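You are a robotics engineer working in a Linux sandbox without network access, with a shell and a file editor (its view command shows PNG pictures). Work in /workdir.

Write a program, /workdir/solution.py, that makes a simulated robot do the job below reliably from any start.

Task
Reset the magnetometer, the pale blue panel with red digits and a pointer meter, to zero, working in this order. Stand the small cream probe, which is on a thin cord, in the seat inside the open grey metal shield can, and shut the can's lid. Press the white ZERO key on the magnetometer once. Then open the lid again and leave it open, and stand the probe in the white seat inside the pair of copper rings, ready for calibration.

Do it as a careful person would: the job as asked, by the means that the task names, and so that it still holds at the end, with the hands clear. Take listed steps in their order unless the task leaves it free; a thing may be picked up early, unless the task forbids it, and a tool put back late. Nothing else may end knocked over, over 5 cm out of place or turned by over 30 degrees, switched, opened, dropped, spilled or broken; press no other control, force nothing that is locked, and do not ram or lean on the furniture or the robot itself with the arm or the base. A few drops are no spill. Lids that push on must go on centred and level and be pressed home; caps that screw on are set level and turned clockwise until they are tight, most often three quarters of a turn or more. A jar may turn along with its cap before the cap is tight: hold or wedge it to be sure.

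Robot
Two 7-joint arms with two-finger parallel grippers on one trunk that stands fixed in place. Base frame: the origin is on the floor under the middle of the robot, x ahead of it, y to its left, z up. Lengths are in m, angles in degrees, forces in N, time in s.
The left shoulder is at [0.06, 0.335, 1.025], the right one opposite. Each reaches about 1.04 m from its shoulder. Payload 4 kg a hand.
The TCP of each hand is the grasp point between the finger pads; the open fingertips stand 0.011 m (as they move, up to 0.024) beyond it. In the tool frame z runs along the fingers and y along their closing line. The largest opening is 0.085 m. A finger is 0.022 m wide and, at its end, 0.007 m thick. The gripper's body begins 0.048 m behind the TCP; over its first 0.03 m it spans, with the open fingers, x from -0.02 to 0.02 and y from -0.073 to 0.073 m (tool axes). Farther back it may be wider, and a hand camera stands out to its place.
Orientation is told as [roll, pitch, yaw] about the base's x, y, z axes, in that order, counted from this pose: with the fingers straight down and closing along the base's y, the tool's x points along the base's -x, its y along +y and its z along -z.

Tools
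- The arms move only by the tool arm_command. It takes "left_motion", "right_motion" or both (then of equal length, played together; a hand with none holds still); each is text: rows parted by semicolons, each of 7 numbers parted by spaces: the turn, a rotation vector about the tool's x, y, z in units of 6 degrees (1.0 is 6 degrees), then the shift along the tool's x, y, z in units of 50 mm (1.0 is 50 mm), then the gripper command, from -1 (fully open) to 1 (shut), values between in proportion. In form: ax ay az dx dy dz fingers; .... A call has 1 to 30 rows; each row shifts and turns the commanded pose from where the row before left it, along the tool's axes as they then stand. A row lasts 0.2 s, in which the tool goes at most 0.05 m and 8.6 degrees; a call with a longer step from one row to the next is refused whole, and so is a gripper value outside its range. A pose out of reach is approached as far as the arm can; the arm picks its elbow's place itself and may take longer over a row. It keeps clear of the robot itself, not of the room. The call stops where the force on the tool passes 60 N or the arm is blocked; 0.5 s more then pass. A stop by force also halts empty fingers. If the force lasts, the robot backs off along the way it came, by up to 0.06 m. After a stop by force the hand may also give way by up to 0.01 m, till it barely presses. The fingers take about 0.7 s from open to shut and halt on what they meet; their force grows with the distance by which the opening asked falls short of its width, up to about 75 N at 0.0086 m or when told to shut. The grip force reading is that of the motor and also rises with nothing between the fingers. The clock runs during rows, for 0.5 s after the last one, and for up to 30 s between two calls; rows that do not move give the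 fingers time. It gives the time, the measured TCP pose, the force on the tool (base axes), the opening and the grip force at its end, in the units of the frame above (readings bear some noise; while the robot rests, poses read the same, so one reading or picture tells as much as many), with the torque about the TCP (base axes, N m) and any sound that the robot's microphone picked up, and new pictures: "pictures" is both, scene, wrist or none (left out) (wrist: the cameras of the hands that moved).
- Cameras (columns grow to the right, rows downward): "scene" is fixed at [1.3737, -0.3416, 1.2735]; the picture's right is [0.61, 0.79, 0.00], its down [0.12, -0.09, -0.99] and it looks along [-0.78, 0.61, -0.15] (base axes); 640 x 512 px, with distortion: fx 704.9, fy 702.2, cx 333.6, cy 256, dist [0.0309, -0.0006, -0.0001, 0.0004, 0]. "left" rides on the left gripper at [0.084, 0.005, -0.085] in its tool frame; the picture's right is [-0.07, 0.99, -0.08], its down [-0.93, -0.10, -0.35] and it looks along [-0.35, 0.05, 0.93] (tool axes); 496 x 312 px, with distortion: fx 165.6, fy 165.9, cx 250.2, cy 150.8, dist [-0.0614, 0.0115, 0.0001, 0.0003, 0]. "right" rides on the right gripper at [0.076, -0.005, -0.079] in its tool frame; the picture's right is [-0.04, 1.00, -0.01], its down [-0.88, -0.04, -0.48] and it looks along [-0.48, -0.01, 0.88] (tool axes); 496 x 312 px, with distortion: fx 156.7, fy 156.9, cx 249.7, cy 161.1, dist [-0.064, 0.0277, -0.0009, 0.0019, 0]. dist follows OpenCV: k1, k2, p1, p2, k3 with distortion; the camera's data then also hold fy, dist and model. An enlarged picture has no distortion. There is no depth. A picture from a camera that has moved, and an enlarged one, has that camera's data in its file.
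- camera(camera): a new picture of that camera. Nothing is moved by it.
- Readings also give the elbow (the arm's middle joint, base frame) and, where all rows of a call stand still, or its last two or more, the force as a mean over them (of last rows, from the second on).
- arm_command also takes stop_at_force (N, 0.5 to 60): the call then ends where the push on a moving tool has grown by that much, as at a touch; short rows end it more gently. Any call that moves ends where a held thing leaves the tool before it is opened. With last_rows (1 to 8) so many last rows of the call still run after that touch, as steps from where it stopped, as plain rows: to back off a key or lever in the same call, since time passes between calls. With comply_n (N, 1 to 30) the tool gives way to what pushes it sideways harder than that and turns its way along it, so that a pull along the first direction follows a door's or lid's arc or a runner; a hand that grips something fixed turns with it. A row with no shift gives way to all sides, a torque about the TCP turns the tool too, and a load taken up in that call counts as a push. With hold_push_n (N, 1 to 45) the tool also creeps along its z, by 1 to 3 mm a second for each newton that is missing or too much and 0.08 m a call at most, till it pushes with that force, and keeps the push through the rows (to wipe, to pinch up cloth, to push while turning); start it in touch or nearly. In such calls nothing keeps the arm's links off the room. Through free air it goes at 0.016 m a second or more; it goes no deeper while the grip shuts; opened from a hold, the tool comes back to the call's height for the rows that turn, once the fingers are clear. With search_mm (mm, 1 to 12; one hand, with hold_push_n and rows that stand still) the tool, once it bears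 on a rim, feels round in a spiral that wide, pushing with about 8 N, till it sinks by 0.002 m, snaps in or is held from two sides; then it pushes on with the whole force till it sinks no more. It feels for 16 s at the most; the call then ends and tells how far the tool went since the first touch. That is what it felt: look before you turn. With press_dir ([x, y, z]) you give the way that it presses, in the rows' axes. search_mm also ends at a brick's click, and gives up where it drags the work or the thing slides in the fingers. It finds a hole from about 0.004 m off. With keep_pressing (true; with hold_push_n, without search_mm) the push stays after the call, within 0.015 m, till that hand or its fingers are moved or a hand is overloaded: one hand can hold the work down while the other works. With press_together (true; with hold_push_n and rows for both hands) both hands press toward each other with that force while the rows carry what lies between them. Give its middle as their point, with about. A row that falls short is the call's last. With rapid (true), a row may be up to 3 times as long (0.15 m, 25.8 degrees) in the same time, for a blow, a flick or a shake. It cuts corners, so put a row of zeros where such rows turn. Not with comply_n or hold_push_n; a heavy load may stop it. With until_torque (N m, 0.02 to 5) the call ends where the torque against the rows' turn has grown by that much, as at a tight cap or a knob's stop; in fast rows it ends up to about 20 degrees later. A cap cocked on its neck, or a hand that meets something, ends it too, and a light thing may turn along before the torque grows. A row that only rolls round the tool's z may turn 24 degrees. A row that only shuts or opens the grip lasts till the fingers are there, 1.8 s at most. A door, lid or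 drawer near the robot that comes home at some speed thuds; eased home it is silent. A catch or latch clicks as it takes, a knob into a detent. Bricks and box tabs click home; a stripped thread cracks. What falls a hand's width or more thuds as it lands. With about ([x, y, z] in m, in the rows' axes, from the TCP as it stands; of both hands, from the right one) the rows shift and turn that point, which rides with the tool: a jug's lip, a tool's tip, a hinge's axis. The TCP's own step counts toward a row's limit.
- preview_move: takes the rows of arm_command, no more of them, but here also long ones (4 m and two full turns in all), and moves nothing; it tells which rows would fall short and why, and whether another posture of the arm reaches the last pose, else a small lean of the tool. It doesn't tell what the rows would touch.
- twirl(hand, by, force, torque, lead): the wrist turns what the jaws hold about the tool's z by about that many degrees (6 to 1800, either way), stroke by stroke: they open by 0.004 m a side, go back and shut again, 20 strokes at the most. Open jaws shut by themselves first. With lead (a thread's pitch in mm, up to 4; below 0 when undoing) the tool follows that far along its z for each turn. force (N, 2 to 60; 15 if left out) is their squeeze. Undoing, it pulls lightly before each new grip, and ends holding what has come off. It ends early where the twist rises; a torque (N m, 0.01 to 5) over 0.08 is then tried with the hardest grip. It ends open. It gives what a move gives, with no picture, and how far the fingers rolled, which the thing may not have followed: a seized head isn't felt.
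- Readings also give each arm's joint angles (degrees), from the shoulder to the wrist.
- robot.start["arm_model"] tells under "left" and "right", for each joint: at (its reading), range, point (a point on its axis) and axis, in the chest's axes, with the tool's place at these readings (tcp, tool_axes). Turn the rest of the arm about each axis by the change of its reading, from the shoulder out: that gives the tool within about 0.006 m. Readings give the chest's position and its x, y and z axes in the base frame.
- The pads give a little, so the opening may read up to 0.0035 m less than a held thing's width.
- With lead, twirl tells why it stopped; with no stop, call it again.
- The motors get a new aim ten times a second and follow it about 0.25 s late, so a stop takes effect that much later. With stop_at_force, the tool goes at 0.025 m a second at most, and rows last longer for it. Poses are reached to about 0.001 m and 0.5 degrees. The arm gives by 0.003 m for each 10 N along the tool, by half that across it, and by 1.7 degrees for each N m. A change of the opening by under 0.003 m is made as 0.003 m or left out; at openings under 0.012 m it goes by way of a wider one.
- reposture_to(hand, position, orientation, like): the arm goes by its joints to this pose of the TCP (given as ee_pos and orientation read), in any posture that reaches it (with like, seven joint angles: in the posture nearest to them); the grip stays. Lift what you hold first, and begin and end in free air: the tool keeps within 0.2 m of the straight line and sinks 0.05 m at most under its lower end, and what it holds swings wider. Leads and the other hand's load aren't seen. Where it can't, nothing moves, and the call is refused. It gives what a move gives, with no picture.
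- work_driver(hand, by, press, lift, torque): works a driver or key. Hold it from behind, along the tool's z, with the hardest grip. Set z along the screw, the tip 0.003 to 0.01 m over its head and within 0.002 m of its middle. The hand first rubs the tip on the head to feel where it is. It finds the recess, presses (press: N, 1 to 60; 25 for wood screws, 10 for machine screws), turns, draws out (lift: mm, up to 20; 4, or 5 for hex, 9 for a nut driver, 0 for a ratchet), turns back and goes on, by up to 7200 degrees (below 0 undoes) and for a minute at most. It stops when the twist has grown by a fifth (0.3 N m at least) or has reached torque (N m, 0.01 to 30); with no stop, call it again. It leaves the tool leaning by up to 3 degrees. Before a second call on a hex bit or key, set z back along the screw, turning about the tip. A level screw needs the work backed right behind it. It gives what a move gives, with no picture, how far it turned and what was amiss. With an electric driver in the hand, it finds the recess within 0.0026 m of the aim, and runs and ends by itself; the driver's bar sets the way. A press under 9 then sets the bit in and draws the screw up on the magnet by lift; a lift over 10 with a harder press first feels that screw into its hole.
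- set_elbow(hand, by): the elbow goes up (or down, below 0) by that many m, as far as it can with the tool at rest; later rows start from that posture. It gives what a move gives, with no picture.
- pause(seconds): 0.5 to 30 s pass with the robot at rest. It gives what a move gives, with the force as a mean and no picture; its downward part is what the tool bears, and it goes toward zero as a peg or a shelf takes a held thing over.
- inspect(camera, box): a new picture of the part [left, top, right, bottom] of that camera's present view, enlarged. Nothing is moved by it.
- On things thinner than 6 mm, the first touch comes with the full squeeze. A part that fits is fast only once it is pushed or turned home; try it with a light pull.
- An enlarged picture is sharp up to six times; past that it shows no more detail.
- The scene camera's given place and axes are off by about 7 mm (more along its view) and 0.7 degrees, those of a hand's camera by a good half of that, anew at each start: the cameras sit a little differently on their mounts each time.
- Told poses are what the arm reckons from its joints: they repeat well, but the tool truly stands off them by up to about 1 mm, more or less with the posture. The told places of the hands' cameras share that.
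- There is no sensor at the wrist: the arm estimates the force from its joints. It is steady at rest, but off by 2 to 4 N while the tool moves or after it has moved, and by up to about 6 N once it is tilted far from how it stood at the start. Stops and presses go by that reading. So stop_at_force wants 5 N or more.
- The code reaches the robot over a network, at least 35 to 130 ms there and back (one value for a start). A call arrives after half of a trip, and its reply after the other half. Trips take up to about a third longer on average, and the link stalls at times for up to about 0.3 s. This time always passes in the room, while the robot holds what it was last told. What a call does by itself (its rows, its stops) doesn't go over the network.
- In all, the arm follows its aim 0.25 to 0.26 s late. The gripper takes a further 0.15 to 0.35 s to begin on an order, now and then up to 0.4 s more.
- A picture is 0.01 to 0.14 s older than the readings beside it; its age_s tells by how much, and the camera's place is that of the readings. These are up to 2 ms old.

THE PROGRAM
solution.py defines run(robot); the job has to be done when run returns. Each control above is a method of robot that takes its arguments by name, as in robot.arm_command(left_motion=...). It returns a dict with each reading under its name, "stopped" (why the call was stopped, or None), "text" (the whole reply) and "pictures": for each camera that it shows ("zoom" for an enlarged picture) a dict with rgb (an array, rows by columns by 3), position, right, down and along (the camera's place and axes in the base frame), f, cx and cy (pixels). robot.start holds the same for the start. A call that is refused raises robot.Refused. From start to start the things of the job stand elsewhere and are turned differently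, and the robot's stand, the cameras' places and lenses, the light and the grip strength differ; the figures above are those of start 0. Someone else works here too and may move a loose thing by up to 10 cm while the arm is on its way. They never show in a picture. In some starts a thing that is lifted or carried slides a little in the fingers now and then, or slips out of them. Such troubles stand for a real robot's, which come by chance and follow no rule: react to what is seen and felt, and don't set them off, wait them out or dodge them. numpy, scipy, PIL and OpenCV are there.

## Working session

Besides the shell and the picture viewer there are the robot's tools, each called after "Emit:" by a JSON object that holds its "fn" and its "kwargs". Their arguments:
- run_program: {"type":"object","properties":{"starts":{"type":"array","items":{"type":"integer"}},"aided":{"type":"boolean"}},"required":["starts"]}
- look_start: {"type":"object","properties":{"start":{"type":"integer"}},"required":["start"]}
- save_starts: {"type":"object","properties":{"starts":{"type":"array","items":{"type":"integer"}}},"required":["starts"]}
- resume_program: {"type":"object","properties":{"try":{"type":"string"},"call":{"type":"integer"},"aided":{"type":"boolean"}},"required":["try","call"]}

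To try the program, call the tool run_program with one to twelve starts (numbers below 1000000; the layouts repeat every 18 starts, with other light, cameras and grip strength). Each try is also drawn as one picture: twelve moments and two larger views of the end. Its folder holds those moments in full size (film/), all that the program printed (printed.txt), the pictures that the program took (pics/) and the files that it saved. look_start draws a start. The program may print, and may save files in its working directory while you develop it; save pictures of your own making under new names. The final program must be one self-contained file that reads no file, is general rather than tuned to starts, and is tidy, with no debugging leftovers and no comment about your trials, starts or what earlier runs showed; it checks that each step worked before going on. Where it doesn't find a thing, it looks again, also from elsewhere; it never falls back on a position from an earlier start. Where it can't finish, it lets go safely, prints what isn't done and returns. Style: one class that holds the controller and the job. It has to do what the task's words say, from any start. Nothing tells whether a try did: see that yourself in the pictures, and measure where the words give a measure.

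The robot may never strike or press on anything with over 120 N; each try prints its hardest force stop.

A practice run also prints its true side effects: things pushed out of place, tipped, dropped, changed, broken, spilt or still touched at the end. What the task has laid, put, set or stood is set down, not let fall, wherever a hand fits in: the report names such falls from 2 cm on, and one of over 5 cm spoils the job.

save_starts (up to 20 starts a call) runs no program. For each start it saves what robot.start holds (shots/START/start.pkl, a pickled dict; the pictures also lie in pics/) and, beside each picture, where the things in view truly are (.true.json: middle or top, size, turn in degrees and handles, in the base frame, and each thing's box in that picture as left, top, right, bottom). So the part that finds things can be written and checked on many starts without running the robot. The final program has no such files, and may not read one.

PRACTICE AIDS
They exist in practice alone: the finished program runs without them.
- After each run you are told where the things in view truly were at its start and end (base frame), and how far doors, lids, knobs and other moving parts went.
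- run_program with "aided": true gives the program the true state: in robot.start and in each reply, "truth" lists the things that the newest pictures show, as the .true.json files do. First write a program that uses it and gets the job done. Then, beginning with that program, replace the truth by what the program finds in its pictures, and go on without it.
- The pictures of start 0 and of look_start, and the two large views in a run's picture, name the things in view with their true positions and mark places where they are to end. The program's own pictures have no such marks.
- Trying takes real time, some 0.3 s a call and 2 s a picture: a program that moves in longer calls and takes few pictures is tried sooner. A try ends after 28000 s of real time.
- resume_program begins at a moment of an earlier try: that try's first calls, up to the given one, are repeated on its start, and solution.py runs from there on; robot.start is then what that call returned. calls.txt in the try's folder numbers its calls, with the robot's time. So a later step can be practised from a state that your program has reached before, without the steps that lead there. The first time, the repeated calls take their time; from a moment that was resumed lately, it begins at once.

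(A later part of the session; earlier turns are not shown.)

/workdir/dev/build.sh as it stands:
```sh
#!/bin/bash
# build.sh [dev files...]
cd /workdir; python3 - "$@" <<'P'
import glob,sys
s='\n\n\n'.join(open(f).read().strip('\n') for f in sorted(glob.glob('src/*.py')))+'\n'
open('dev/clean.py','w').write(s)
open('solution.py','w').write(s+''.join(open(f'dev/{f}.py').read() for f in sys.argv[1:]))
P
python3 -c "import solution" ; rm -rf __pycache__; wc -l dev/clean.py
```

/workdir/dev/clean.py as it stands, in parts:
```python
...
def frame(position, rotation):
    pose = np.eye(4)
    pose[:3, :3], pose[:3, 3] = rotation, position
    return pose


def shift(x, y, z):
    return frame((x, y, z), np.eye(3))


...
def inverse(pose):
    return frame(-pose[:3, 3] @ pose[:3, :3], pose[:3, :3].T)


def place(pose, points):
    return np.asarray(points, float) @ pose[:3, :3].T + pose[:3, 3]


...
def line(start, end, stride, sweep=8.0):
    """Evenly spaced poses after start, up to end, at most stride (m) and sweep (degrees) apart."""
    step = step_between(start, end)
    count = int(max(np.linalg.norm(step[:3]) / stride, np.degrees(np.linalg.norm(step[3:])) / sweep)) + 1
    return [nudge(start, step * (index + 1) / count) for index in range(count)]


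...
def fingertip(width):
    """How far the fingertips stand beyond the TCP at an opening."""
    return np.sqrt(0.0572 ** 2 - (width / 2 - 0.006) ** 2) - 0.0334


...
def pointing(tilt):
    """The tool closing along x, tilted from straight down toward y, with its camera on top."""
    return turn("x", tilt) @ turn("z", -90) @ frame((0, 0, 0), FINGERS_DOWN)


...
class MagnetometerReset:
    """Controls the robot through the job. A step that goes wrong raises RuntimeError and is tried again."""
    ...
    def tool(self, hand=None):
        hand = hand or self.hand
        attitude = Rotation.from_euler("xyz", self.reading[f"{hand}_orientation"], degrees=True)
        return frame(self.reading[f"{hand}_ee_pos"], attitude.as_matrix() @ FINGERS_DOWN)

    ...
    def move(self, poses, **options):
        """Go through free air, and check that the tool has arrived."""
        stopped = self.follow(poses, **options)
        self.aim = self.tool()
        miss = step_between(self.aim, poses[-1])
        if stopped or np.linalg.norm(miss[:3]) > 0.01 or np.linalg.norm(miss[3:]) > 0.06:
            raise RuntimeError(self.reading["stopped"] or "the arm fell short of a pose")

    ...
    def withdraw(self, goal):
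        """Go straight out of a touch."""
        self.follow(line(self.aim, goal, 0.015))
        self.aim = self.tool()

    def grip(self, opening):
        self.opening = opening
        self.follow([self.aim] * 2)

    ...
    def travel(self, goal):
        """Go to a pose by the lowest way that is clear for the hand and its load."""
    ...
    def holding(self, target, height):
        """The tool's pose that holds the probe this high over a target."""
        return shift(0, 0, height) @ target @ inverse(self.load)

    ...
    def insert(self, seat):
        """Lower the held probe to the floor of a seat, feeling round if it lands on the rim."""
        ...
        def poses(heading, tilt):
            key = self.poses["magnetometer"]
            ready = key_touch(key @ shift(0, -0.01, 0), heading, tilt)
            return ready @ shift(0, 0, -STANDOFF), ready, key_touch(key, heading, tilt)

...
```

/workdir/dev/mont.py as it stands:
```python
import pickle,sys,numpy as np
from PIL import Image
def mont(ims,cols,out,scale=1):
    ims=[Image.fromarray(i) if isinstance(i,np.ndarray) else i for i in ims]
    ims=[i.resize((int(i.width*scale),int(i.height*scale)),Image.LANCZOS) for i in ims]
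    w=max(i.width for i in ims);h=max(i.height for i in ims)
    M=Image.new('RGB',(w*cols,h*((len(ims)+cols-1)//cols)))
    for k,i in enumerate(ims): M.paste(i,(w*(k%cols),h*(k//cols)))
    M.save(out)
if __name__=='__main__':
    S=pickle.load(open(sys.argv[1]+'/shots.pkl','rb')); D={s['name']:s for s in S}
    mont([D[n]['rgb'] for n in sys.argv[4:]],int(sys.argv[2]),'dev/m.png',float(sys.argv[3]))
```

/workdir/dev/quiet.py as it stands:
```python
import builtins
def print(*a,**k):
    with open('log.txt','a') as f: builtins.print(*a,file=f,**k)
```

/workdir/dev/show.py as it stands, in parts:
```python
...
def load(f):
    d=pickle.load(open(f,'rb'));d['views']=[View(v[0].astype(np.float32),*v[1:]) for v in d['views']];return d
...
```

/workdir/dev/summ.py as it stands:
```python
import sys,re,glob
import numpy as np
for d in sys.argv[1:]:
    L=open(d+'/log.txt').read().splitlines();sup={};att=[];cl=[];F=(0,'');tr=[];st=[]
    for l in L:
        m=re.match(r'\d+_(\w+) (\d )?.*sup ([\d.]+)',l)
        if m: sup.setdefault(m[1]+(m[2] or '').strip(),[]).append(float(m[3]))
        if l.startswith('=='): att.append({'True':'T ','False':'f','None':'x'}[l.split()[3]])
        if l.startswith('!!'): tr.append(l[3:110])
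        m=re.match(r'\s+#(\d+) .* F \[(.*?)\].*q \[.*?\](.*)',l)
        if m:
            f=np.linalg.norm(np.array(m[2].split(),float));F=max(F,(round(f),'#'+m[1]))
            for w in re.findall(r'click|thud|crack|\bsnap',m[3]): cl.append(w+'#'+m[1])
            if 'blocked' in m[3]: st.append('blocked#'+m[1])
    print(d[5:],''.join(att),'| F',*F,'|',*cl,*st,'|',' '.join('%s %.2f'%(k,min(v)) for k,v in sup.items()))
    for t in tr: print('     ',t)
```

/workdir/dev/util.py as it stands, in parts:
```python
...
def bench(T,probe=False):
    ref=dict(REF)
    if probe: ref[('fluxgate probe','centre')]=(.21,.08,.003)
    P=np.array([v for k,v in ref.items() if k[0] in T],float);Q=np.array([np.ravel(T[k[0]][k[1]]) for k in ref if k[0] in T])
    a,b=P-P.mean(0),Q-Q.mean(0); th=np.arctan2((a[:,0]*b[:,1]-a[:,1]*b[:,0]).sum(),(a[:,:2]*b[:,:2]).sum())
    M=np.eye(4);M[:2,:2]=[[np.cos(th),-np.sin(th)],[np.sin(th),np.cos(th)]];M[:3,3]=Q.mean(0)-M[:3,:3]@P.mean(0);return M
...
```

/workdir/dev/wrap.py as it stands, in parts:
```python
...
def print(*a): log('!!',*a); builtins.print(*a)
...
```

```bash
cd /workdir && python3 dev/summ.py runs/019_*; grep -n "" runs/019_start48/log.txt | sed -n '/_sweep\|_find/,$p' | cut -c1-215 | head -75
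```

```text
019_start27 T T T T fT T fT xT T x | F 15 #92 | click#92 click#112 | pads1 0.96 COIL2 0.73 CAN2 0.78 LID 0.70 CAN1 0.75 WINDOW2 0.87 find 0.86 PROBE2 0.74 KEYS2 0.90 COIL1 0.77
      Trouble: the probe slipped out of the fingers
019_start36 T T T T fT T fT T T x | F 40 #90 | click#90 click#108 | pads1 0.95 COIL2 0.75 CAN2 0.65 LID 0.73 CAN1 0.70 WINDOW2 0.70 find 0.91 PROBE2 0.54 KEYS2 0.85 COIL1 0.83
019_start38 T T T T fT T fT T T x | F 9 #128 | click#86 click#104 | pads1 0.97 COIL2 0.76 CAN2 0.73 LID 0.65 CAN1 0.66 WINDOW2 0.93 find 0.92 PROBE2 0.74 KEYS2 0.92 COIL1 0.74
019_start39 T xT T xxxxxxT fT T xxfT T T x | F 35 #77 | click#147 click#166 blocked#54 blocked#78 | pads1 0.97 COIL2 0.77 CAN2 0.70 LID 0.46 CAN1 0.73 WINDOW2 0.69 find 0.84 PROBE2 0.71 KEYS2 0.89 COIL1 0.75
      Trouble: the arm fell short of a pose
      Trouble: the arm fell short of a pose
      Trouble: stopped in row 8 (left hand): the arm was blocked (hand on the other arm); the commanded pose is n
      Trouble: the arm fell short of a pose
      Trouble: the arm fell short of a pose
      Trouble: the arm fell short of a pose
      Trouble: the arm fell short of a pose
      Trouble: the lid is not seen
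      Trouble: the lid is not seen
019_start40 T T T xT fT T fT T T x | F 13 #115 | click#115 click#133 | pads1 0.95 COIL2 0.75 CAN2 0.68 LID 0.72 CAN1 0.86 WINDOW2 0.67 find 0.62 PROBE2 0.73 KEYS2 0.91 COIL1 0.75
      Trouble: the probe slipped out of the fingers
019_start43 T T T T fT T fT T T x | F 30 #93 | click#93 click#111 | pads1 0.97 COIL2 0.75 CAN2 0.76 LID 0.76 CAN1 0.85 WINDOW2 0.95 find 0.87 PROBE2 0.86 KEYS2 0.91 COIL1 0.75
019_start48 T T T xxxxxxxxxxx | F 5 #254 | | pads1 0.95 COIL2 0.74 CAN2 0.70 LID 0.72 CAN1 0.79 WINDOW2 0.72 find 0.02 PROBE2 0.49
      Trouble: the probe slipped out of the fingers
      Trouble: the probe is not where it was expected
      Trouble: the probe is not seen
      Trouble: the probe is not seen
      Trouble: the probe is not where it was expected
      Trouble: the probe is not seen
      Trouble: the probe is not seen
      Trouble: the probe is not where it was expected
      Trouble: the probe is not seen
      Trouble: the probe is not seen
      Not done: standing the probe in the can; shutting the lid; pressing ZERO; opening the lid again; standing t
019_start52 T T T T fT T fT T T x | F 21 #92 | click#92 click#110 | pads1 0.95 COIL2 0.74 CAN2 0.70 LID 0.69 CAN1 0.76 WINDOW2 0.90 find 0.84 PROBE2 0.54 KEYS2 0.91 COIL1 0.75
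36:046_find [209.9  76.  -41.3] [ -0.5   0.  -89.8] sup 0.94 centre [210.2  76.2   3.7] true centre [209.8  80.5   3. ] tilt 0 cpu 1.0
37:face_cord [209.9  76.  -41.3] [-0.3  0.3  0.2]
38:plan ('left', 'quarter', 0.0, 'tcp', array([  0. , -19.3,  97.3]), 'tilt', 45.0, 'cost 0.17', '[ 0.9 -3.6 -0.4] [-0.  -0.  -0.4]') cpu 5.1
39:   #47 t82 l [ 55.1 -91.3 134.1] F [ 3 -1 -1] w85.2 q [-30   8 -38 110  38  52 -78]   102.7
40:   #49 t84 l [-51.6 -91.2 133.6] F [1 1 0] w85.2 q [-42  -5 -28 121  23  41 -51]   102.7
41:050_CAN 2 [ 0.4 -2.2 -0.1] [-0.  -0.  -0.2] sup 0.85 moved [-0.5  1.4  0.4]
42:051_CAN 1 [-0.4 -3.6 -1.1] [-0.  -0.  -0.2] sup 0.90 moved [-0.8 -1.3 -1. ]
43:   #52 t86 l [-51.5 -91.2 133.6] F [1 1 0] w44.4 q [-42  -5 -28 121  23  41 -51]   102.7
44:   #53 t89 l [211.4  28.6  82.8] F [ 3 -1 -1] w44.4 q [ -10   36  -31   90   72   61 -104]   102.7
45:055_PROBE 2 [210.5  77.1 -40.8] [-0.2 -0.3 -0.1] sup 0.86 moved [0.6 1.1 0.6] centre [210.3  77.2   4.2] true centre [209.8  80.5   3. ] tilt 0
46:   #56 t92 l [209.3  58.7  57.1] F [ 0 -2  1] w44.4 q [ -12   39  -29   90   76   56 -106]   102.7
47:   #57 t94 l [209.2  58.3  57. ] F [ 1 -1  0] w28.0 q [ -12   39  -29   90   76   56 -106]   102.7
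48:   #58 t95 l [209.5  57.9  97.5] F [ 3  0 -3] w28.0 q [ -13   37  -32   87   72   59 -100]   102.7
49:   #59 t97 l [188.5  50.  189.4] F [2 0 0] w0.0 q [-17  29 -36  82  64  65 -87] row 5 (left hand): the held thing left the tool; the commanded pose is now  102.7
50:!! Trouble: the probe slipped out of the fingers
51:   #60 t98 l [188.5  50.  189.4] F [2 1 0] w0.0 q [-17  29 -35  82  64  65 -87]   102.7
52:   #61 t99 l [188.1  21.2 217.7] F [ 1  1 -3] w0.0 q [-15  26 -36  81  61  68 -86]   102.7
53:== attempt 0 None t 98.9
54:   #62 t102 l [ -76.4 -136.8  215.9] F [ 3 -1  0] w0.0 q [-31 -22 -19 122  23  49 -50]   102.7
55:   #63 t104 l [ -76.4 -136.5  215.9] F [ 3 -1  0] w85.2 q [-31 -22 -19 122  23  49 -50]   102.7
56:   #65 t107 l [  75.1 -136.8  215.5] F [ 0  2 -1] w85.2 q [-32   2 -52 106  44  66 -87]   102.7
57:   #67 t109 l [ 223.5 -137.7  215.4] F [ 0 -1 -1] w85.2 q [  -6   27  -51   82   60   87 -100]   102.7
58:   #70 t111 l [ 227.  -154.2  146.9] F [2 1 0] w85.2 q [   1   30  -47   95   68   82 -117]   102.7
59:   #72 t114 l [ 371.6 -174.7  215.9] F [ 0 -1  1] w85.2 q [  22   45  -40   60   81   99 -104]   102.7
60:074_find [311.1 -30.9 -55.4] [ -0.9   0.7 102.1] sup 0.26 centre [310.9 -30.1 -10.4] true centre [328.2   5.7 -34. ] tilt 88 cpu 1.0
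61:074_find [372.5  14.  -33.3] [ 122.8   15.8 -118.3] sup 0.75 centre [328.8   3.4 -35.1] true centre [328.2   5.7 -34. ] tilt 88 cpu 10.2
62:face_cord [285.1  -7.2 -36.9] [61.6 76.9 81.2]
63:plan None cpu 4.0
64:plan ('left', 'quarter', 180.0, 'tcp', array([  0. , -19.2,   9. ]), 'tilt', 115.0, 'cost 1.00', '[180.3 -28.  -36.1] [90.  -0.2 -0.2]') cpu 64.0
65:   #75 t145 l [ 371.3 -174.6  216. ] F [ 0 -2  1] w44.0 q [  22   45  -40   60   81   99 -104]   102.7
66:   #76 t150 l [274.9 -10.8  18.8] F [ 2 -1  2] w44.0 q [-43  59 -74  83  63  54 -10]   102.7
67:078_PROBE 2 [283.5  -6.  -36.5] [60.9 76.6 81.6] sup 0.49 moved [ 1.5  0.4 -1.2] centre [327.1   4.7 -34.2] true centre [328.2   5.7 -34. ] tilt 88
68:!! Trouble: the probe is not where it was expected
69:   #79 t151 l [274.8 -10.8  19.1] F [ 2 -1  2] w44.0 q [-43  59 -74  83  62  54 -10]   102.7
70:   #80 t153 l [256.7 -15.2  54.7] F [ 2  2 -1] w44.0 q [-46  56 -77  84  59  56  -8]   102.7
71:== attempt 1 None t 152.6
72:   #81 t156 l [  82.8 -190.5  291.2] F [1 0 0] w44.0 q [ -99   28 -134  101   41   70  -38]   102.7
73:   #82 t163 l [  82.1 -189.6  291.8] F [2 1 0] w44.0 q [  0 -15   1 102   0  58   2]   102.7
74:   #83 t167 l [-208.9  -61.4  253.9] F [ 2 -1  0] w85.2 q [-21 -12  23 101   7  65  -7]   102.7
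75:   #85 t169 l [ -59.  -137.8  215.5] F [1 1 1] w85.2 q [-25 -19 -20 120  28  52 -58]   102.7
76:   #87 t172 l [  89.9 -138.7  217.4] F [ 0 -2  0] w85.2 q [-21   4 -44 104  44  67 -88]   102.7
77:   #90 t176 l [-229.6  105.6  195.9] F [ 1  0 -1] w85.2 q [-55  11  -1  92  -3  48   5]   102.7
78:   #92 t179 l [-355.7  105.2  197.6] F [2 1 0] w85.2 q [-73  15  -1  87 -13  52  27]   102.7
79:094_find [-353.   216.9  -21.3] [ 0.4 -0.5 40.7] sup 0.10 centre [-353.2  216.4   23.7] true centre [328.2   5.7 -34. ] tilt 88 cpu 0.7
80:094_find [-307.2  280.4  103.3] [ 67.4  57.6 -79.3] sup 0.51 centre [-313.4  236.5  111.2] true centre [328.2   5.7 -34. ] tilt 88 cpu 7.7
81:   #95 t189 l [-339.7   81.5  262.5] F [2 0 0] w85.2 q [-71  10  -1  81 -11  62  23]   102.7
82:   #97 t191 l [-213.7   82.3  261.3] F [ 0 -1 -1] w85.2 q [-56   7  -5  84   0  60   0]   102.7
83:099_find [-297.3  226.3   25.5] [  0.   -0.  -12.1] sup 0.70 centre [-297.3  226.3   70.5] true centre [328.2   5.7 -34. ] tilt 88 cpu 0.9
84:099_find [-422.4  203.    86.3] [16.9 58.2  9. ] sup 0.51 centre [-384.   195.4  108.5] true centre [328.2   5.7 -34. ] tilt 88 cpu 9.6
85:   #100 t204 l [-342.2   97.7  236.1] F [ 2 -1  0] w85.2 q [-70  12   0  82 -11  58  24]   102.7
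86:   #102 t207 l [-467.5   98.6  238. ] F [ 2 -1 -2] w85.2 q [-85  21   0  71 -18  65  39]   102.7
87:104_find [-460.7  214.9   41.9] [   0.5    0.2 -131. ] sup 0.30 centre [-461.   214.6   86.9] true centre [328.2   5.7 -34. ] tilt 88 cpu 0.9
88:104_find [-407.4  198.9   99.8] [-136.1  -11.    99.9] sup 0.74 centre [-450.3  202.3   86.7] true centre [328.2   5.7 -34. ] tilt 88 cpu 8.2
89:!! Trouble: the probe is not seen
90:   #105 t217 l [-467.4   98.6  238. ] F [ 1 -1 -2] w85.2 q [-85  21   0  71 -18  65  39]   102.7
91:   #106 t218 l [-468.    78.2  272.8] F [ 0 -1 -1] w85.2 q [-86  18   0  68 -18  70  39]   102.7
92:== attempt 2 None t 218.2
93:   #107 t222 l [-170.6  -62.5  253.6] F [ 0  0 -1] w85.2 q [-67 -10 -20 100  -2  65  -3]   102.7
94:   #109 t224 l [ -21.9 -137.6  216.5] F [ 0  0 -1] w85.2 q [-70 -27 -48 116   0  47 -32]   102.7
95:   #111 t227 l [ 129.2 -137.7  216.8] F [ 0 -1 -2] w85.2 q [-98 -31 -85  98  -5  54 -43]   102.7
96:   #114 t231 l [-230.2   93.8  187.9] F [ 0 -2  1] w85.2 q [-105   16  -64   99   25   41  -18]   102.7
97:   #116 t234 l [-355.    93.3  188.9] F [ 3 -1 -1] w85.2 q [-121   24  -68   94   23   44   -1]   102.7
98:118_find [-354.6  220.1  -28.3] [  0.1  -0.1 112.8] sup 0.09 centre [-354.5  220.    16.7] true centre [328.2   5.7 -34. ] tilt 88 cpu 0.7
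99:118_find [-386.8  236.5   32.8] [25.9 46.1  5.5] sup 0.65 centre [-354.6  220.5   59.9] true centre [328.2   5.7 -34. ] tilt 88 cpu 7.4
100:   #119 t245 l [-316.4 -123.1  196.4] F [0 0 0] w85.2 q [-169   27 -122  108   25   68   -7]   102.7
101:   #121 t247 l [-191.1 -123.3  195.6] F [ 0  0 -1] w85.2 q [-154   23 -131  110   28   70  -34]   102.7
102:123_find [-260.2  -30.2  -35.2] [-0.6 -1.6 -0.7] sup 0.79 centre [-261.5  -29.8    9.7] true centre [328.2   5.7 -34. ] tilt 88 cpu 1.0
103:123_find [-272.8  -43.8  -24.2] [ 1.9 24.2 -0.2] sup 0.48 centre [-254.4  -45.3   16.8] true centre [328.2   5.7 -34. ] tilt 88 cpu 9.0
104:   #124 t260 l [-327.3   84.2  228.8] F [ 2  1 -1] w85.2 q [-126   29  -88   91   38   55  -16]   102.7
105:   #126 t263 l [-452.1   85.7  229.1] F [2 0 0] w85.2 q [-131   39  -87   81   40   61   -2]   102.7
106:128_find [-349.   219.   -25.3] [  0.   -0.1 135.8] sup 0.04 centre [-349.   219.    19.7] true centre [328.2   5.7 -34. ] tilt 88 cpu 0.7
107:128_find [-458.4  207.6   85.1] [17.5 88.9 17.2] sup 0.80 centre [-413.4  207.4   84.9] true centre [328.2   5.7 -34. ] tilt 88 cpu 7.6
108:!! Trouble: the probe is not seen
109:   #129 t272 l [-452.    85.8  229.1] F [2 0 0] w85.2 q [-131   39  -87   81   40   61   -2]   102.7
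110:   #130 t273 l [-451.7   62.8  262.4] F [-1  1 -1] w85.2 q [-134   37  -90   78   37   65    1]   102.7
```

View /workdir/runs/019_start48/film.png

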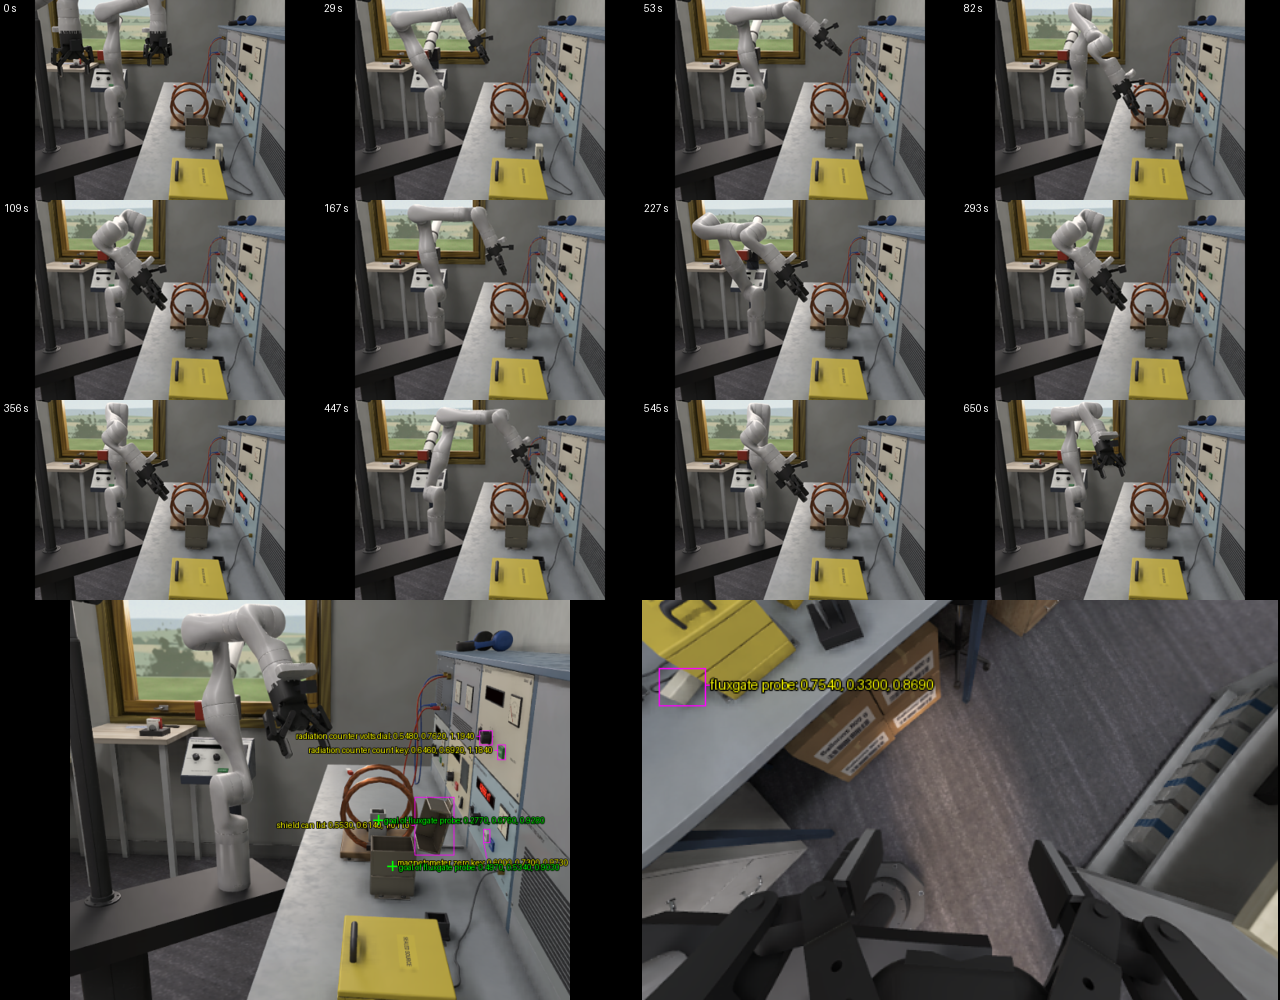

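```bash
cd /workdir && for s in 27 40; do echo == $s; grep -B5 -A16 "slipped" runs/019_start$s/log.txt | grep -v "w85" | cut -c1-190; done; echo == 39; sed -n 1,62p runs/019_start39/log.txt | cut -c1-150
```

```text
== 27
   #161 t286 l [ -1.  -49.2 128.2] F [-2  4  0] w44.4 q [ 45  37   7  72  38  42 -66]   106.5
163_PROBE 2 [-0.8 -0.6  1.6] [ 0.4  0.4 -0.1] sup 0.99 moved [ 0.1  1.  -0.2] centre [-0.5 -1.  46.6] true centre [ 0.3 -0.8 45. ] tilt 0
   #164 t289 l [ -0.8 -20.1  98. ] F [-2  3 -1] w44.4 q [ 43  42   7  70  39  39 -65]   106.5
   #165 t291 l [ -0.8 -20.4  98.4] F [-2  3 -1] w28.0 q [ 43  42   7  70  39  39 -65]   106.5
   #166 t292 l [ -0.6 -20.6 138.4] F [-2  5 -1] w0.0 q [ 42  40   5  65  36  45 -60] row 3 (left hand): the held thing left the tool; the commanded pose is now  106.5
!! Trouble: the probe slipped out of the fingers
   #167 t293 l [ -0.6 -20.6 138.4] F [-2  5  0] w0.0 q [ 42  40   5  65  36  45 -60]   106.5
   #168 t294 l [ -0.4 -49.2 166.7] F [-1  5 -1] w0.0 q [ 44  36   5  68  37  47 -61]   106.5
== attempt 0 None t 294.1
   #169 t296 l [ -74.8 -135.   216.7] F [-2  4 -1] w0.0 q [ 42  20   3  81  32  52 -56]   106.5
181_find [-2.1  1.5  2. ] [ -5.3   6.5 -90.4] sup 0.91 centre [ 3.8  0.8 46.6] true centre [ 4.4  1.  46. ] tilt 8 cpu 1.0
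face_cord [-2.1  1.5  2. ] [ 0.8  7.5 -0.5]
plan ('left', 'quarter', 0.0, 'tcp', array([  0. , -19.3,  97.3]), 'tilt', 45.0, 'cost 0.17', '[-260.3  -31.    24.9] [-0.   0.   0.1]') cpu 10.7
185_COIL 2 [-260.2  -31.3   25.3] [-0.   0.   0.2] sup 0.77 moved [ 0.1 -0.3  0.4]
186_COIL 1 [-260.2  -31.4   25.1] [-0.   0.   0.2] sup 0.83 moved [ 0.  -0.1 -0.1]
== 40
   #55 t98 l [211.1  30.9  83.9] F [-1 -1 -1] w44.5 q [   6   32  -14   94   65   53 -104]   108.9
057_PROBE 2 [209.9  75.9 -38.3] [ 0.3  0.1 -2.7] sup 0.74 moved [-2.8 -3.4  3.7] centre [210.   75.6   6.7] true centre [210.   80.7   3. ] tilt 0
   #58 t100 l [209.4  56.   58.9] F [ 1 -1  0] w44.5 q [   4   34  -12   94   69   48 -105]   108.9
   #59 t102 l [209.7  56.   59. ] F [ 1 -1  0] w28.5 q [   4   34  -12   94   69   48 -105]   108.9
   #60 t103 l [209.1  56.5  98.6] F [ 1  0 -1] w0.0 q [  3  31 -14  91  64  52 -98] row 3 (left hand): the held thing left the tool; the commanded pose is now  108.9
!! Trouble: the probe slipped out of the fingers
   #61 t104 l [209.1  56.4  98.5] F [ 1  0 -1] w0.0 q [  3  31 -14  91  64  52 -98]   108.9
   #62 t105 l [208.   28.  126.3] F [1 1 0] w0.0 q [  5  28 -15  92  61  55 -97]   108.9
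== attempt 0 None t 105.2
   #63 t109 l [ -79.5 -133.8  221.2] F [ 1  0 -1] w0.0 q [ -2 -23 -10 121  33  60 -66]   108.9
075_find [210.   75.7 -38.1] [ 0.1 -0.3 -3.2] sup 0.62 centre [209.7  75.7   6.9] true centre [209.3  80.    3. ] tilt 0 cpu 1.2
face_cord [210.   75.7 -38.1] [ 0.1 -0.3 -3.2]
plan ('left', 'quarter', 0.0, 'tcp', array([  0. , -19.3,  97.3]), 'tilt', 45.0, 'cost 0.17', '[ 1.5 -0.7  0.2] [-0.  -0.  -0.5]') cpu 5.2
079_CAN 2 [ 1.2 -0.7  0.3] [-0.  -0.  -0.4] sup 0.84 moved [-0.3 -0.1  0.1]
080_CAN 1 [-19.6  -0.7  -9.6] [ 0.  -0.  -0.4] sup 0.87 moved [-20.8  -0.1 -10. ]
== 39
   #1 t8 l [-415.5 -295.   292. ] F [ 3 -1 -1] w85.2 q [ -1 -15   1 102  -1  58   2]   111.3
   #3 t15 r [ 251.8 -228.6  292.3] F [0 0 0] w85.2 q [ -1 -15   0 102   0  58   1]   111.3
spot_coil [-260.4  -24.2   20. ] [0.  0.  0.2]
spot_can [-3.4  8.2 -5. ] [0.  0.  0.2]
   #5 t25 l [   3.9 -131.7  210.4] F [ 0 -2  0] w85.2 q [ 37  31 -30  70  53  66 -70]   111.3
007_pads 1 [  -2.7 -130.1  208.1] [-103.6 -103.9  -37.7] sup 0.98 moved [-0.2 -6.6  2.9]
   #8 t28 l [-164.2 -155.5  284.6] F [ 1  0 -1] w85.2 q [ 10  18 -38  70  30  72 -42]   111.3
   #10 t30 l [-344.3 -157.5  285.2] F [ 2 -1  0] w85.2 q [-18   9 -34  80  10  63 -11]   111.3
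011_COIL 2 [-261.   -30.3   25.1] [0.  0.  0.2] sup 0.77 moved [-0.6 -6.1  5.1]
   #12 t34 l [-105.9 -129.9  210.6] F [ 0 -1  1] w85.2 q [ 21  21 -33  85  48  55 -65]   111.3
   #14 t36 l [ 113.9 -111.1  210.9] F [ 1 -3  0] w85.2 q [ 51  43 -25  55  65  69 -78]   111.3
spot_can [-3.9  1.8  0.1] [0.  0.  0.2]
   #16 t39 l [  83.  -114.1  249.9] F [ 0 -1  0] w85.2 q [ 50  36 -24  63  68  66 -81]   111.3
   #18 t41 l [-79.1 -61.9 284.4] F [ 1 -3 -2] w85.2 q [ 25  31 -33  57  46  70 -51]   111.3
019_CAN 2 [-1.1 -0.2 -0.2] [0.  0.  0.2] sup 0.70 moved [ 2.8 -2.  -0.3]
019_LID [-1.1 51.9 60.5] [-110.3   -0.1    0.2] sup 0.64 111.3
020_CAN 1 [-5.4  6.1 -1.2] [0.  0.  0.2] sup 0.73 moved [-4.3  6.2 -1. ]
== attempt 0 True t 41.4
   #21 t45 l [145.  -96.3 281.9] F [-1 -1 -2] w85.2 q [ 58  43 -19  55  82  67 -88]   111.3
!! Trouble: the arm fell short of a pose
   #22 t46 l [145.  -96.3 282.1] F [-1 -2 -1] w85.2 q [ 58  43 -19  55  82  67 -88]   111.3
   #23 t47 l [ 144.1 -133.3  296.3] F [-2  2 -1] w85.2 q [ 61  40 -19  59  82  70 -90]   111.3
== attempt 0 None t 47.4
   #24 t49 l [ 120.7 -109.   264.7] F [ 4 -2  0] w85.2 q [ 55  41 -22  56  74  69 -82]   111.3
   #26 t50 l [  77.7 -118.6  274.7] F [ 2 -1  0] w85.2 q [ 52  34 -22  66  73  65 -86]   111.3
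   #28 t53 l [ -71.6 -118.9  274.1] F [ 2 -1  1] w85.2 q [ 35  18 -23  92  72  50 -89]   111.3
spot_magnetometer [-41.8 219.   70.9] [0.  0.  0.2]
   #30 t56 l [ -3.6 -73.4 249.6] F [2 0 0] w85.2 q [ 42  29 -20  82  82  53 -96]   111.3
   #32 t59 l [-184.6  -20.3  326.4] F [ 0 -2 -2] w85.2 q [ 14  18 -24  80  55  39 -58]   111.3
033_WINDOW 2 [-47.9 213.8  70.5] [0. 0. 0.] sup 0.69 moved [-6.1 -5.2 -0.4]
== attempt 1 True t 58.7
   #34 t61 l [-56.   -9.4 221.9] F [-2 -3  0] w85.2 q [ 30  34 -24  68  59  51 -66]   111.3
   #36 t64 l [ 67.2 -57.8 186.4] F [2 0 1] w85.2 q [ 47  41 -19  65  70  57 -84]   111.3
037_LID [-0.8 51.4 60.4] [-110.6   -0.2    0.1] sup 0.73 111.3
== attempt 0 True t 63.8
   #38 t67 l [-145.2 -139.7  215.6] F [ 3 -3 -1] w85.2 q [ 19  16 -28  90  41  49 -58]   111.3
   #40 t70 l [   5.6 -139.3  214.7] F [-1 -3  0] w85.2 q [ 39  30 -27  70  51  65 -69]   111.3
   #42 t72 l [ 156.3 -201.2  157.3] F [-1 -3 -1] w85.2 q [ 64  42 -18  68  72  68 -98]   111.3
   #45 t75 l [154.8 -47.  151.3] F [ 2 -3  0] w85.2 q [ 56  53 -15  53  78  59 -92]   111.3
   #47 t76 l [179.5 -43.3 155.4] F [ 1 -2  0] w85.2 q [ 59  57 -13  47  80  60 -92]   111.3
!! Trouble: the arm fell short of a pose
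   #48 t77 l [179.4 -43.3 155.4] F [ 1 -2  0] w85.2 q [ 59  57 -13  48  80  60 -92]   111.3
   #49 t80 l [178.7 -79.2 171.2] F [ 2 -1 -1] w85.2 q [ 80  54  36  54  38  45 -81]   111.3
== attempt 0 None t 80.1
   #50 t83 l [ -71.2 -139.2  216.1] F [ 1 -1 -1] w85.2 q [ 62  20  21  83  23  48 -49]   111.3
   #52 t86 l [  78.  -117.9  215.3] F [ 0 -2 -1] w85.2 q [ 74  36  26  65  28  51 -63]   111.3
   #54 t89 l [ 189.6 -159.   170.7] F [ 2 -2 -2] w85.2 q [ 86  46  34  64  34  44 -86] row 8 (left hand): the arm was blocked (hand on the other arm);
!! Trouble: stopped in row 8 (left hand): the arm was blocked (hand on the other arm); the commanded pose is now the measured one
   #55 t90 l [ 189.1 -159.1  172.5] F [ 0 -2 -2] w85.2 q [ 87  47  34  63  35  45 -87]   111.3
   #56 t91 l [ 177.1 -180.9  180. ] F [  2  22 -14] w85.2 q [ 87  45  33  62  33  52 -84]   111.3
== attempt 1 None t 90.8
   #57 t95 l [-193.8 -142.2  221.3] F [ 1 -2 -2] w85.2 q [ 57   8  28 100  20  34 -36]   111.3
!! Trouble: the arm fell short of a pose
   #58 t96 l [-193.5 -142.1  220.9] F [ 1 -2 -2] w85.2 q [ 57   8  28 100  20  34 -36]   111.3
   #59 t97 l [-195.5 -169.3  249.7] F [ 1 -2 -2] w85.2 q [ 60   3  27  99  24  40 -40]   111.3
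== attempt 2 None t 96.8
   #60 t98 l [-166.9 -139.7  214.8] F [ 1 -3 -1] w85.2 q [ 58  12  26  93  19  41 -39]   111.3
   #62 t101 l [ -16.  -138.5  216.1] F [ 0 -2 -1] w85.2 q [ 68  26  26  74  18  52 -50]   111.3
   #64 t103 l [ 132.3 -102.2  216.9] F [ 2 -1 -1] w85.2 q [ 80  44  35  59  29  48 -68]   111.3
   #67 t106 l [155.6 -42.2 156.8] F [ 0 -2  0] w85.2 q [ 73  55  34  50  27  46 -69]   111.3
   #69 t107 l [167.  -40.2 160.1] F [ 0 -3 -2] w85.2 q [ 74  56  35  47  28  46 -70]   111.3
!! Trouble: the arm fell short of a pose
```

```bash
cd /workdir && python3 - <<'E'
import pickle,glob,json,numpy as np,sys
sys.path.insert(0,'dev')
from util import *
rows={}
for f in sorted(glob.glob('shots/*/start.pkl'),key=lambda s:int(s.split('/')[1])):
    n=int(f.split('/')[1]);s=pickle.load(open(f,'rb'))
    T={}
    for g in glob.glob(f'shots/{n}/**/*.true.json',recursive=True):
        t=json.load(open(g))
        for x in (t['things'] if isinstance(t,dict) else t): T[x['name']]=x
    try: B=bench(T,True)
    except Exception as e: continue
    if n%18 in rows and len(rows[n%18])>=2: continue
    rows.setdefault(n%18,[]).append('%3d can %s yaw %4.0f L %s R %s cam %s'%(n,B[:3,3],np.degrees(np.arctan2(B[1,0],B[0,0])),np.array(s['left_ee_pos']),np.array(s['right_ee_pos']),np.array(s['pictures']['scene']['position'])))
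for k in sorted(rows): print(*rows[k],sep='\n')
E
```

```text
  0 can [0.51 0.52 0.9 ] yaw  -40 L [0.37 0.4  1.19] R [0.46 0.02 1.19] cam [ 1.37 -0.34  1.27]
 18 can [0.51 0.52 0.9 ] yaw  -40 L [0.36 0.47 1.19] R [0.37 0.05 1.19] cam [ 1.4  -0.69  1.66]
  1 can [0.52 0.51 0.89] yaw  -42 L [0.31 0.44 1.18] R [0.46 0.02 1.18] cam [ 1.04 -0.17  1.33]
 19 can [0.52 0.51 0.89] yaw  -42 L [0.33 0.43 1.21] R [0.37 0.05 1.18] cam [ 1.06 -0.1   1.26]
  2 can [0.58 0.42 0.9 ] yaw  -50 L [0.36 0.4  1.19] R [0.46 0.03 1.19] cam [ 1.03 -0.2   1.33]
 20 can [0.58 0.42 0.9 ] yaw  -50 L [0.3  0.46 1.19] R [ 0.4  -0.42  1.19] cam [ 1.09 -0.63  1.38]
  3 can [ 0.69 -0.11  0.9 ] yaw  -96 L [0.37 0.07 1.22] R [ 0.31 -0.21  1.21] cam [ 0.52 -0.85  1.26]
 21 can [ 0.69 -0.11  0.9 ] yaw  -96 L [0.35 0.13 1.23] R [ 0.38 -0.25  1.19] cam [ 0.39 -1.14  1.49]
  4 can [0.49 0.48 0.91] yaw  -42 L [0.35 0.42 1.2 ] R [0.37 0.07 1.2 ] cam [ 1.38 -0.13  1.43]
 22 can [0.49 0.48 0.91] yaw  -42 L [0.33 0.44 1.2 ] R [0.37 0.03 1.22] cam [ 1.36 -0.23  1.42]
  5 can [ 0.73 -0.02  0.9 ] yaw  -91 L [0.35 0.13 1.19] R [ 0.35 -0.14  1.19] cam [ 0.59 -0.74  1.35]
 23 can [ 0.73 -0.02  0.9 ] yaw  -91 L [0.35 0.13 1.19] R [ 0.31 -0.57  1.19] cam [ 0.8  -1.07  1.39]
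  6 can [0.72 0.01 0.9 ] yaw  -87 L [0.35 0.15 1.19] R [ 0.32 -0.56  1.19] cam [0.18 0.66 1.46]
 24 can [0.72 0.01 0.9 ] yaw  -87 L [0.33 0.18 1.19] R [ 0.32 -0.56  1.19] cam [ 0.53 -1.07  1.36]
  7 can [ 0.68 -0.13  0.9 ] yaw  -94 L [0.37 0.09 1.19] R [ 0.37 -0.28  1.19] cam [ 0.57 -0.87  1.27]
 25 can [ 0.68 -0.13  0.9 ] yaw  -94 L [0.35 0.13 1.19] R [ 0.28 -0.61  1.19] cam [ 0.51 -1.13  1.37]
  8 can [0.56 0.43 0.9 ] yaw  -49 L [0.31 0.45 1.19] R [0.37 0.06 1.19] cam [ 1.05 -0.16  1.26]
 26 can [0.56 0.43 0.9 ] yaw  -49 L [0.35 0.41 1.19] R [0.46 0.   1.19] cam [ 1.06 -0.22  1.27]
  9 can [ 0.74 -0.02  0.91] yaw  -87 L [0.35 0.14 1.23] R [ 0.35 -0.15  1.2 ] cam [ 0.76 -0.75  1.37]
 27 can [ 0.74 -0.02  0.91] yaw  -87 L [0.36 0.12 1.2 ] R [ 0.33 -0.18  1.2 ] cam [ 0.8  -1.06  1.56]
 10 can [0.71 0.04 0.9 ] yaw  -83 L [0.32 0.19 1.22] R [ 0.33 -0.55  1.19] cam [0.07 0.61 1.49]
 28 can [0.71 0.04 0.9 ] yaw  -83 L [0.32 0.19 1.19] R [ 0.33 -0.55  1.19] cam [ 0.96 -1.    1.26]
 11 can [ 0.7  -0.04  0.91] yaw  -87 L [0.36 0.12 1.2 ] R [ 0.33 -0.19  1.2 ] cam [ 0.58 -0.76  1.36]
 29 can [ 0.7  -0.04  0.91] yaw  -87 L [0.35 0.13 1.2 ] R [ 0.31 -0.58  1.2 ] cam [ 0.94 -1.01  1.4 ]
 12 can [0.5  0.53 0.9 ] yaw  -39 L [0.37 0.4  1.19] R [0.37 0.07 1.19] cam [ 1.11 -0.38  1.59]
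 30 can [0.5  0.53 0.9 ] yaw  -39 L [0.37 0.4  1.19] R [0.46 0.02 1.19] cam [ 1.19 -0.49  1.39]
 13 can [0.51 0.5  0.91] yaw  -43 L [0.33 0.43 1.2 ] R [0.46 0.01 1.2 ] cam [ 1.12 -0.02  1.44]
 31 can [0.51 0.5  0.91] yaw  -43 L [0.31 0.45 1.2 ] R [0.37 0.07 1.2 ] cam [ 1.22 -0.38  1.39]
 14 can [0.53 0.44 0.91] yaw  -48 L [0.32 0.44 1.2 ] R [0.38 0.   1.23] cam [ 1.11 -0.58  1.38]
 32 can [0.53 0.44 0.91] yaw  -48 L [0.35 0.42 1.2 ] R [0.37 0.07 1.2 ] cam [ 0.94 -0.19  1.37]
 15 can [0.5  0.51 0.9 ] yaw  -42 L [0.37 0.39 1.19] R [0.37 0.03 1.19] cam [ 1.09 -0.55  1.27]
 33 can [0.5  0.51 0.9 ] yaw  -42 L [0.37 0.4  1.19] R [0.46 0.04 1.19] cam [ 1.12 -0.07  1.24]
 16 can [0.47 0.53 0.89] yaw  -38 L [0.33 0.43 1.23] R [0.37 0.07 1.19] cam [ 1.31 -0.16  1.52]
 34 can [0.47 0.53 0.89] yaw  -38 L [0.32 0.44 1.18] R [0.46 0.02 1.18] cam [ 1.32 -0.35  1.33]
 17 can [ 0.52 -0.49  0.91] yaw -132 L [ 0.37 -0.07  1.2 ] R [ 0.35 -0.46  1.2 ] cam [0.5  0.33 1.42]
 35 can [ 0.52 -0.49  0.91] yaw -132 L [ 0.46 -0.02  1.2 ] R [ 0.35 -0.42  1.2 ] cam [ 0.17 -1.18  1.22]
```

```bash
cd /workdir && cat dev/aid5.py dev/quiet.py | head -60; cat dev/slides.py; python3 dev/slides.py runs/019_* | cut -c1-200; sed -n 52,60p runs/019_start48/calls.txt | cut -c1-200
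```

```text
def tip(w): return 0.024-0.0572+np.sqrt(0.0572**2-(w/2-0.006)**2)
def run(robot):
    x=X(robot)
    SH={'left':np.array([.06,.335,1.025]),'right':np.array([.06,-.335,1.025])}
    O=lambda t,turn=0:x.ori(t,turn,180)
    def tcp(p,R,a): return np.array(p)-x.B.T@R[:,2]*a
    def reach(h,p,R): return np.linalg.norm(x.W(p)-R[:,2]*0.309-SH[h])
    cur=[None]
    def use(poses):
        c={h:max(reach(h,p,R) for p,R in poses) for h in SH}; print(c)
        h=cur[0] if cur[0] and c[cur[0]]<0.71 else min(c,key=c.get)
        if h!=cur[0]:
            if cur[0]:
                k=cur[0]; x.go(k,x.L(SH[k]+[.36,0,.17]),rz(180)@R0)
            p,R=x.pose(h); q7=x.st[h+'_joint angles'][6]
            if abs(q7)>100 and h not in done:
                sg=-np.sign(q7)*(1 if h=='left' else -1)
                x.go(h,x.L(p),R@rz(120*sg))
            cur[0]=h
            if h not in done:
                done.add(h); x.g[h]=-1; x.go(h,[.12,-.08,.22],O(50)); p,R=x.pose(h); q=x.pic(h,'calW'); x.zoom(h,q,p+R[:,2]*0.0,.04,'cal')
        return h
    done=set()
    def hz(n,*targets):
        q=x.pic(cur[0],n+'W')
        for m,c,r in targets: x.zoom(cur[0],q,x.W(c),r,n+'_'+m)
    sp=robot.start['pictures']['scene']
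    def sz(n,c,r): x.zoom('scene',sp,x.W(c),r,n)
    def view(c,dist,side,lean,tilt):
        R=O(tilt); cam=np.array(c)+[side,-dist*np.sin(np.radians(lean)),dist*np.cos(np.radians(lean))]
        x.go(cur[0],cam-x.B.T@R@[.08,0,-.082],R)
    def carry(a,b,tilt,top,n):
        R=O(tilt); A=tcp(np.add(a,[0,0,.078]),R,.0275); Bp=tcp(np.add(b,[0,0,.078]),R,.0275); top+=A[2]-a[2]
        h=use([(A,R),(Bp,R),([A[0],A[1],top],R),([Bp[0],Bp[1],top],R)]); x.g[h]=-1
        c=np.add(b,[0,0,.03])
        for i,(sd,ln) in enumerate(((-.05,8),(.06,24))):
            view(c,.29,sd,ln,40); hz(n+'seat%d'%i,('seat',c,.07 if n=='A' else .05),*([('lid',[0,.1,.11],.08)] if n=='A' else []))
        a=x.L(x.T['fluxgate probe']['centre'])-[0,0,.045];A=tcp(np.add(a,[0,0,.078]),R,.0275); c=np.add(a,[0,0,.055]); sz(n+'probeS',c,.07)
        view(c,.3,.07,30,50); hz(n+'p0',('probe',c,.06))
        x.g[h]=1-2*.045/.085; z=x.B.T@R[:,2]
        x.go(h,A-z*.04,R); hz(n+'p1',('probe',c,.045)); x.go(h,A,R,step=.015)
        x.grip(h,0.0)
        x.go(h,[A[0],A[1],top],R); x.go(h,[Bp[0],Bp[1],top],R); x.go(h,Bp+[0,0,.04],R)
        hz(n+'held',('probe',np.add(b,[0,0,.11]),.035)); sz(n+'heldS',np.add(b,[0,0,.06]),.085)
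        d=np.array(b)-x.L(x.T['fluxgate probe']['centre']); d[2]=0; Bp=Bp+d; x.go(h,Bp+[0,0,.036],R)
        x.go(h,Bp-[0,0,.004],R,step=.005,stop_at_force=6); x.grip(h,.04)
        x.go(h,Bp-z*.04,R); c=np.add(b,[0,0,.055]); hz(n+'in',('probe',c,.045)); sz(n+'inS',c,.085); x.go(h,[Bp[0],Bp[1]-.03,.22],R)
    def lidpose(a,tilt):
        R=O(tilt); g=np.array([0,.052,.062])+rx(-a)@[0,-.101-.012,.046]
        return tcp(g,R,tip(.06)-.005),R
    def swing(a0,a1,n):
        tl=lambda a:70-22*a/115
        h=use([lidpose(a,tl(a)) for a in(a0,a1)])
        p,R=lidpose(a0,tl(a0)); x.g[h]=1-2*.075/.085
        out=lambda a:rx(-a)@[0,-.035,0]
        x.go(h,[0,p[1]-.04,.24],R); x.go(h,p+out(a0),R); x.go(h,p,R,step=.01); x.grip(h,.057); sz(n+'grip',p,.05)
        A=np.linspace(a0,a1,5)
        for b0,b1 in zip(A,A[1:]):
            way=[lidpose(a,tl(a)) for a in np.linspace(b0,b1,6)[1:]]
            r=x.send(h,x.rows(h,[(x.W(p),R) for p,R in way])); print('swing',round(b1,1),x.T['shield can lid']['now'],np.round(x.B.T@r[h+'_force'],1),np.round(1000*(x.L(x.pose(h)[0])-way[-1][0]),1),r[h+'_width'],[l for l in r['text'].split('\n') if 'heard' in l])
import sys,re,numpy as np
np.set_printoptions(precision=0,suppress=True)
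for d in sys.argv[1:]:
    out=[];tcp=None;true=None;held=False;ref=None
    for l in open(d+'/log.txt'):
        m=re.match(r'\s+#(\d+) t(\d+) \w \[(.*?)\].* w([\d.]+)',l)
        if m:
            tcp=np.array(m[3].split(),float);h=abs(float(m[4])-28)<4
            if h and not held: ref=true-tcp;out.append('|')
            held=h
        m=re.search(r'_PROBE.*true centre \[(.*?)\] tilt (\d+)',l)
        if m:
            true=np.array(m[1].split(),float)
            if held and (out[-1]=='|' or out[-2]=='|'): e=true-tcp-ref;out.append('y%+.0f z%+.0f t%s'%(e[1],e[2],m[2]))
    print(d[5:],*out[:18])
019_start27 | y+1 z+0 t1 | | y+0 z-2 t1
019_start36 | y+0 z+0 t0 | y+1 z+0 t0 y-7 z-1 t7
019_start38 | y+1 z+1 t1 | y+1 z-2 t0
019_start39 | y+1 z-0 t1 | y+1 z-0 t1
019_start40 | | y+0 z+0 t1 | y-0 z-2 t1 y+1 z-2 t0
019_start43 | y-1 z-0 t2 | y+1 z+0 t1
019_start48 |
019_start52 | y-0 z-1 t1 y-1 z-1 t1 | y-0 z-4 t2 y-1 z-4 t3
52 86.3 s arm_command
53 89.4 s arm_command
54 89.5 s inspect
55 89.6 s inspect
56 92.2 s arm_command
57 93.7 s arm_command
58 94.9 s arm_command
59 96.9 s arm_command
60 97.7 s arm_command
```

```bash
cd /workdir && cat > dev/griptest.py <<'E'


def run(robot):
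    import pickle,glob
    np.set_printoptions(precision=1,suppress=True)
    p=np.array(robot.start['left_ee_pos'])
    ds=[pickle.load(open('/workdir/runs/'+f+'_PROBE.pkl','rb')) for f in('019_start48/055','019_start27/163','019_start40/057')]
    d=min(ds,key=lambda d:np.linalg.norm(place(d['pose'],(0,-.048,.125))-p));B=d['bench']
    j=MagnetometerReset.__new__(MagnetometerReset);j.robot=robot;j.reading=robot.start;j.hand='left';j.aim=j.tool();j.opening=.044;j.load=None;j.clicks=0;j.poses=dict(d['poses']);j.poses.pop('probe',None)
    def true():
        r=robot.camera(camera='left');tr=r['truth'];t=[t for t in(tr['things'] if isinstance(tr,dict) else tr) if t['name']=='fluxgate probe']
        return t and (place(inverse(B),t[0]['centre'])*1000-place(inverse(B),j.tool()[:3,3])*1000,t[0]['tilt'])
    P=frame(np.array(d['truth']['fluxgate probe']['centre'])-(0,0,.045),B[:3,:3])
    g=shift(0,0,.057)@pointing(45)@shift(0,0,-fingertip(.028)+.002)
    near=P@g@shift(0,0,-.04)
    j.move(line(j.aim,near,.005)+line(near,P@g,.005),stop_at_force=15);print(true())
    j.grip(0);j.load=inverse(g);print(true())
    try:
        j.withdraw(shift(0,0,.04)@j.aim);print(true())
        j.travel(j.holding(j.poses['can' if d is not ds[1] else 'coil'],.045));print(true())
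    except RuntimeError as e: print(e,j.reading['stopped'],true())
E
dev/build.sh griptest
```

```text
1230 dev/clean.py
```

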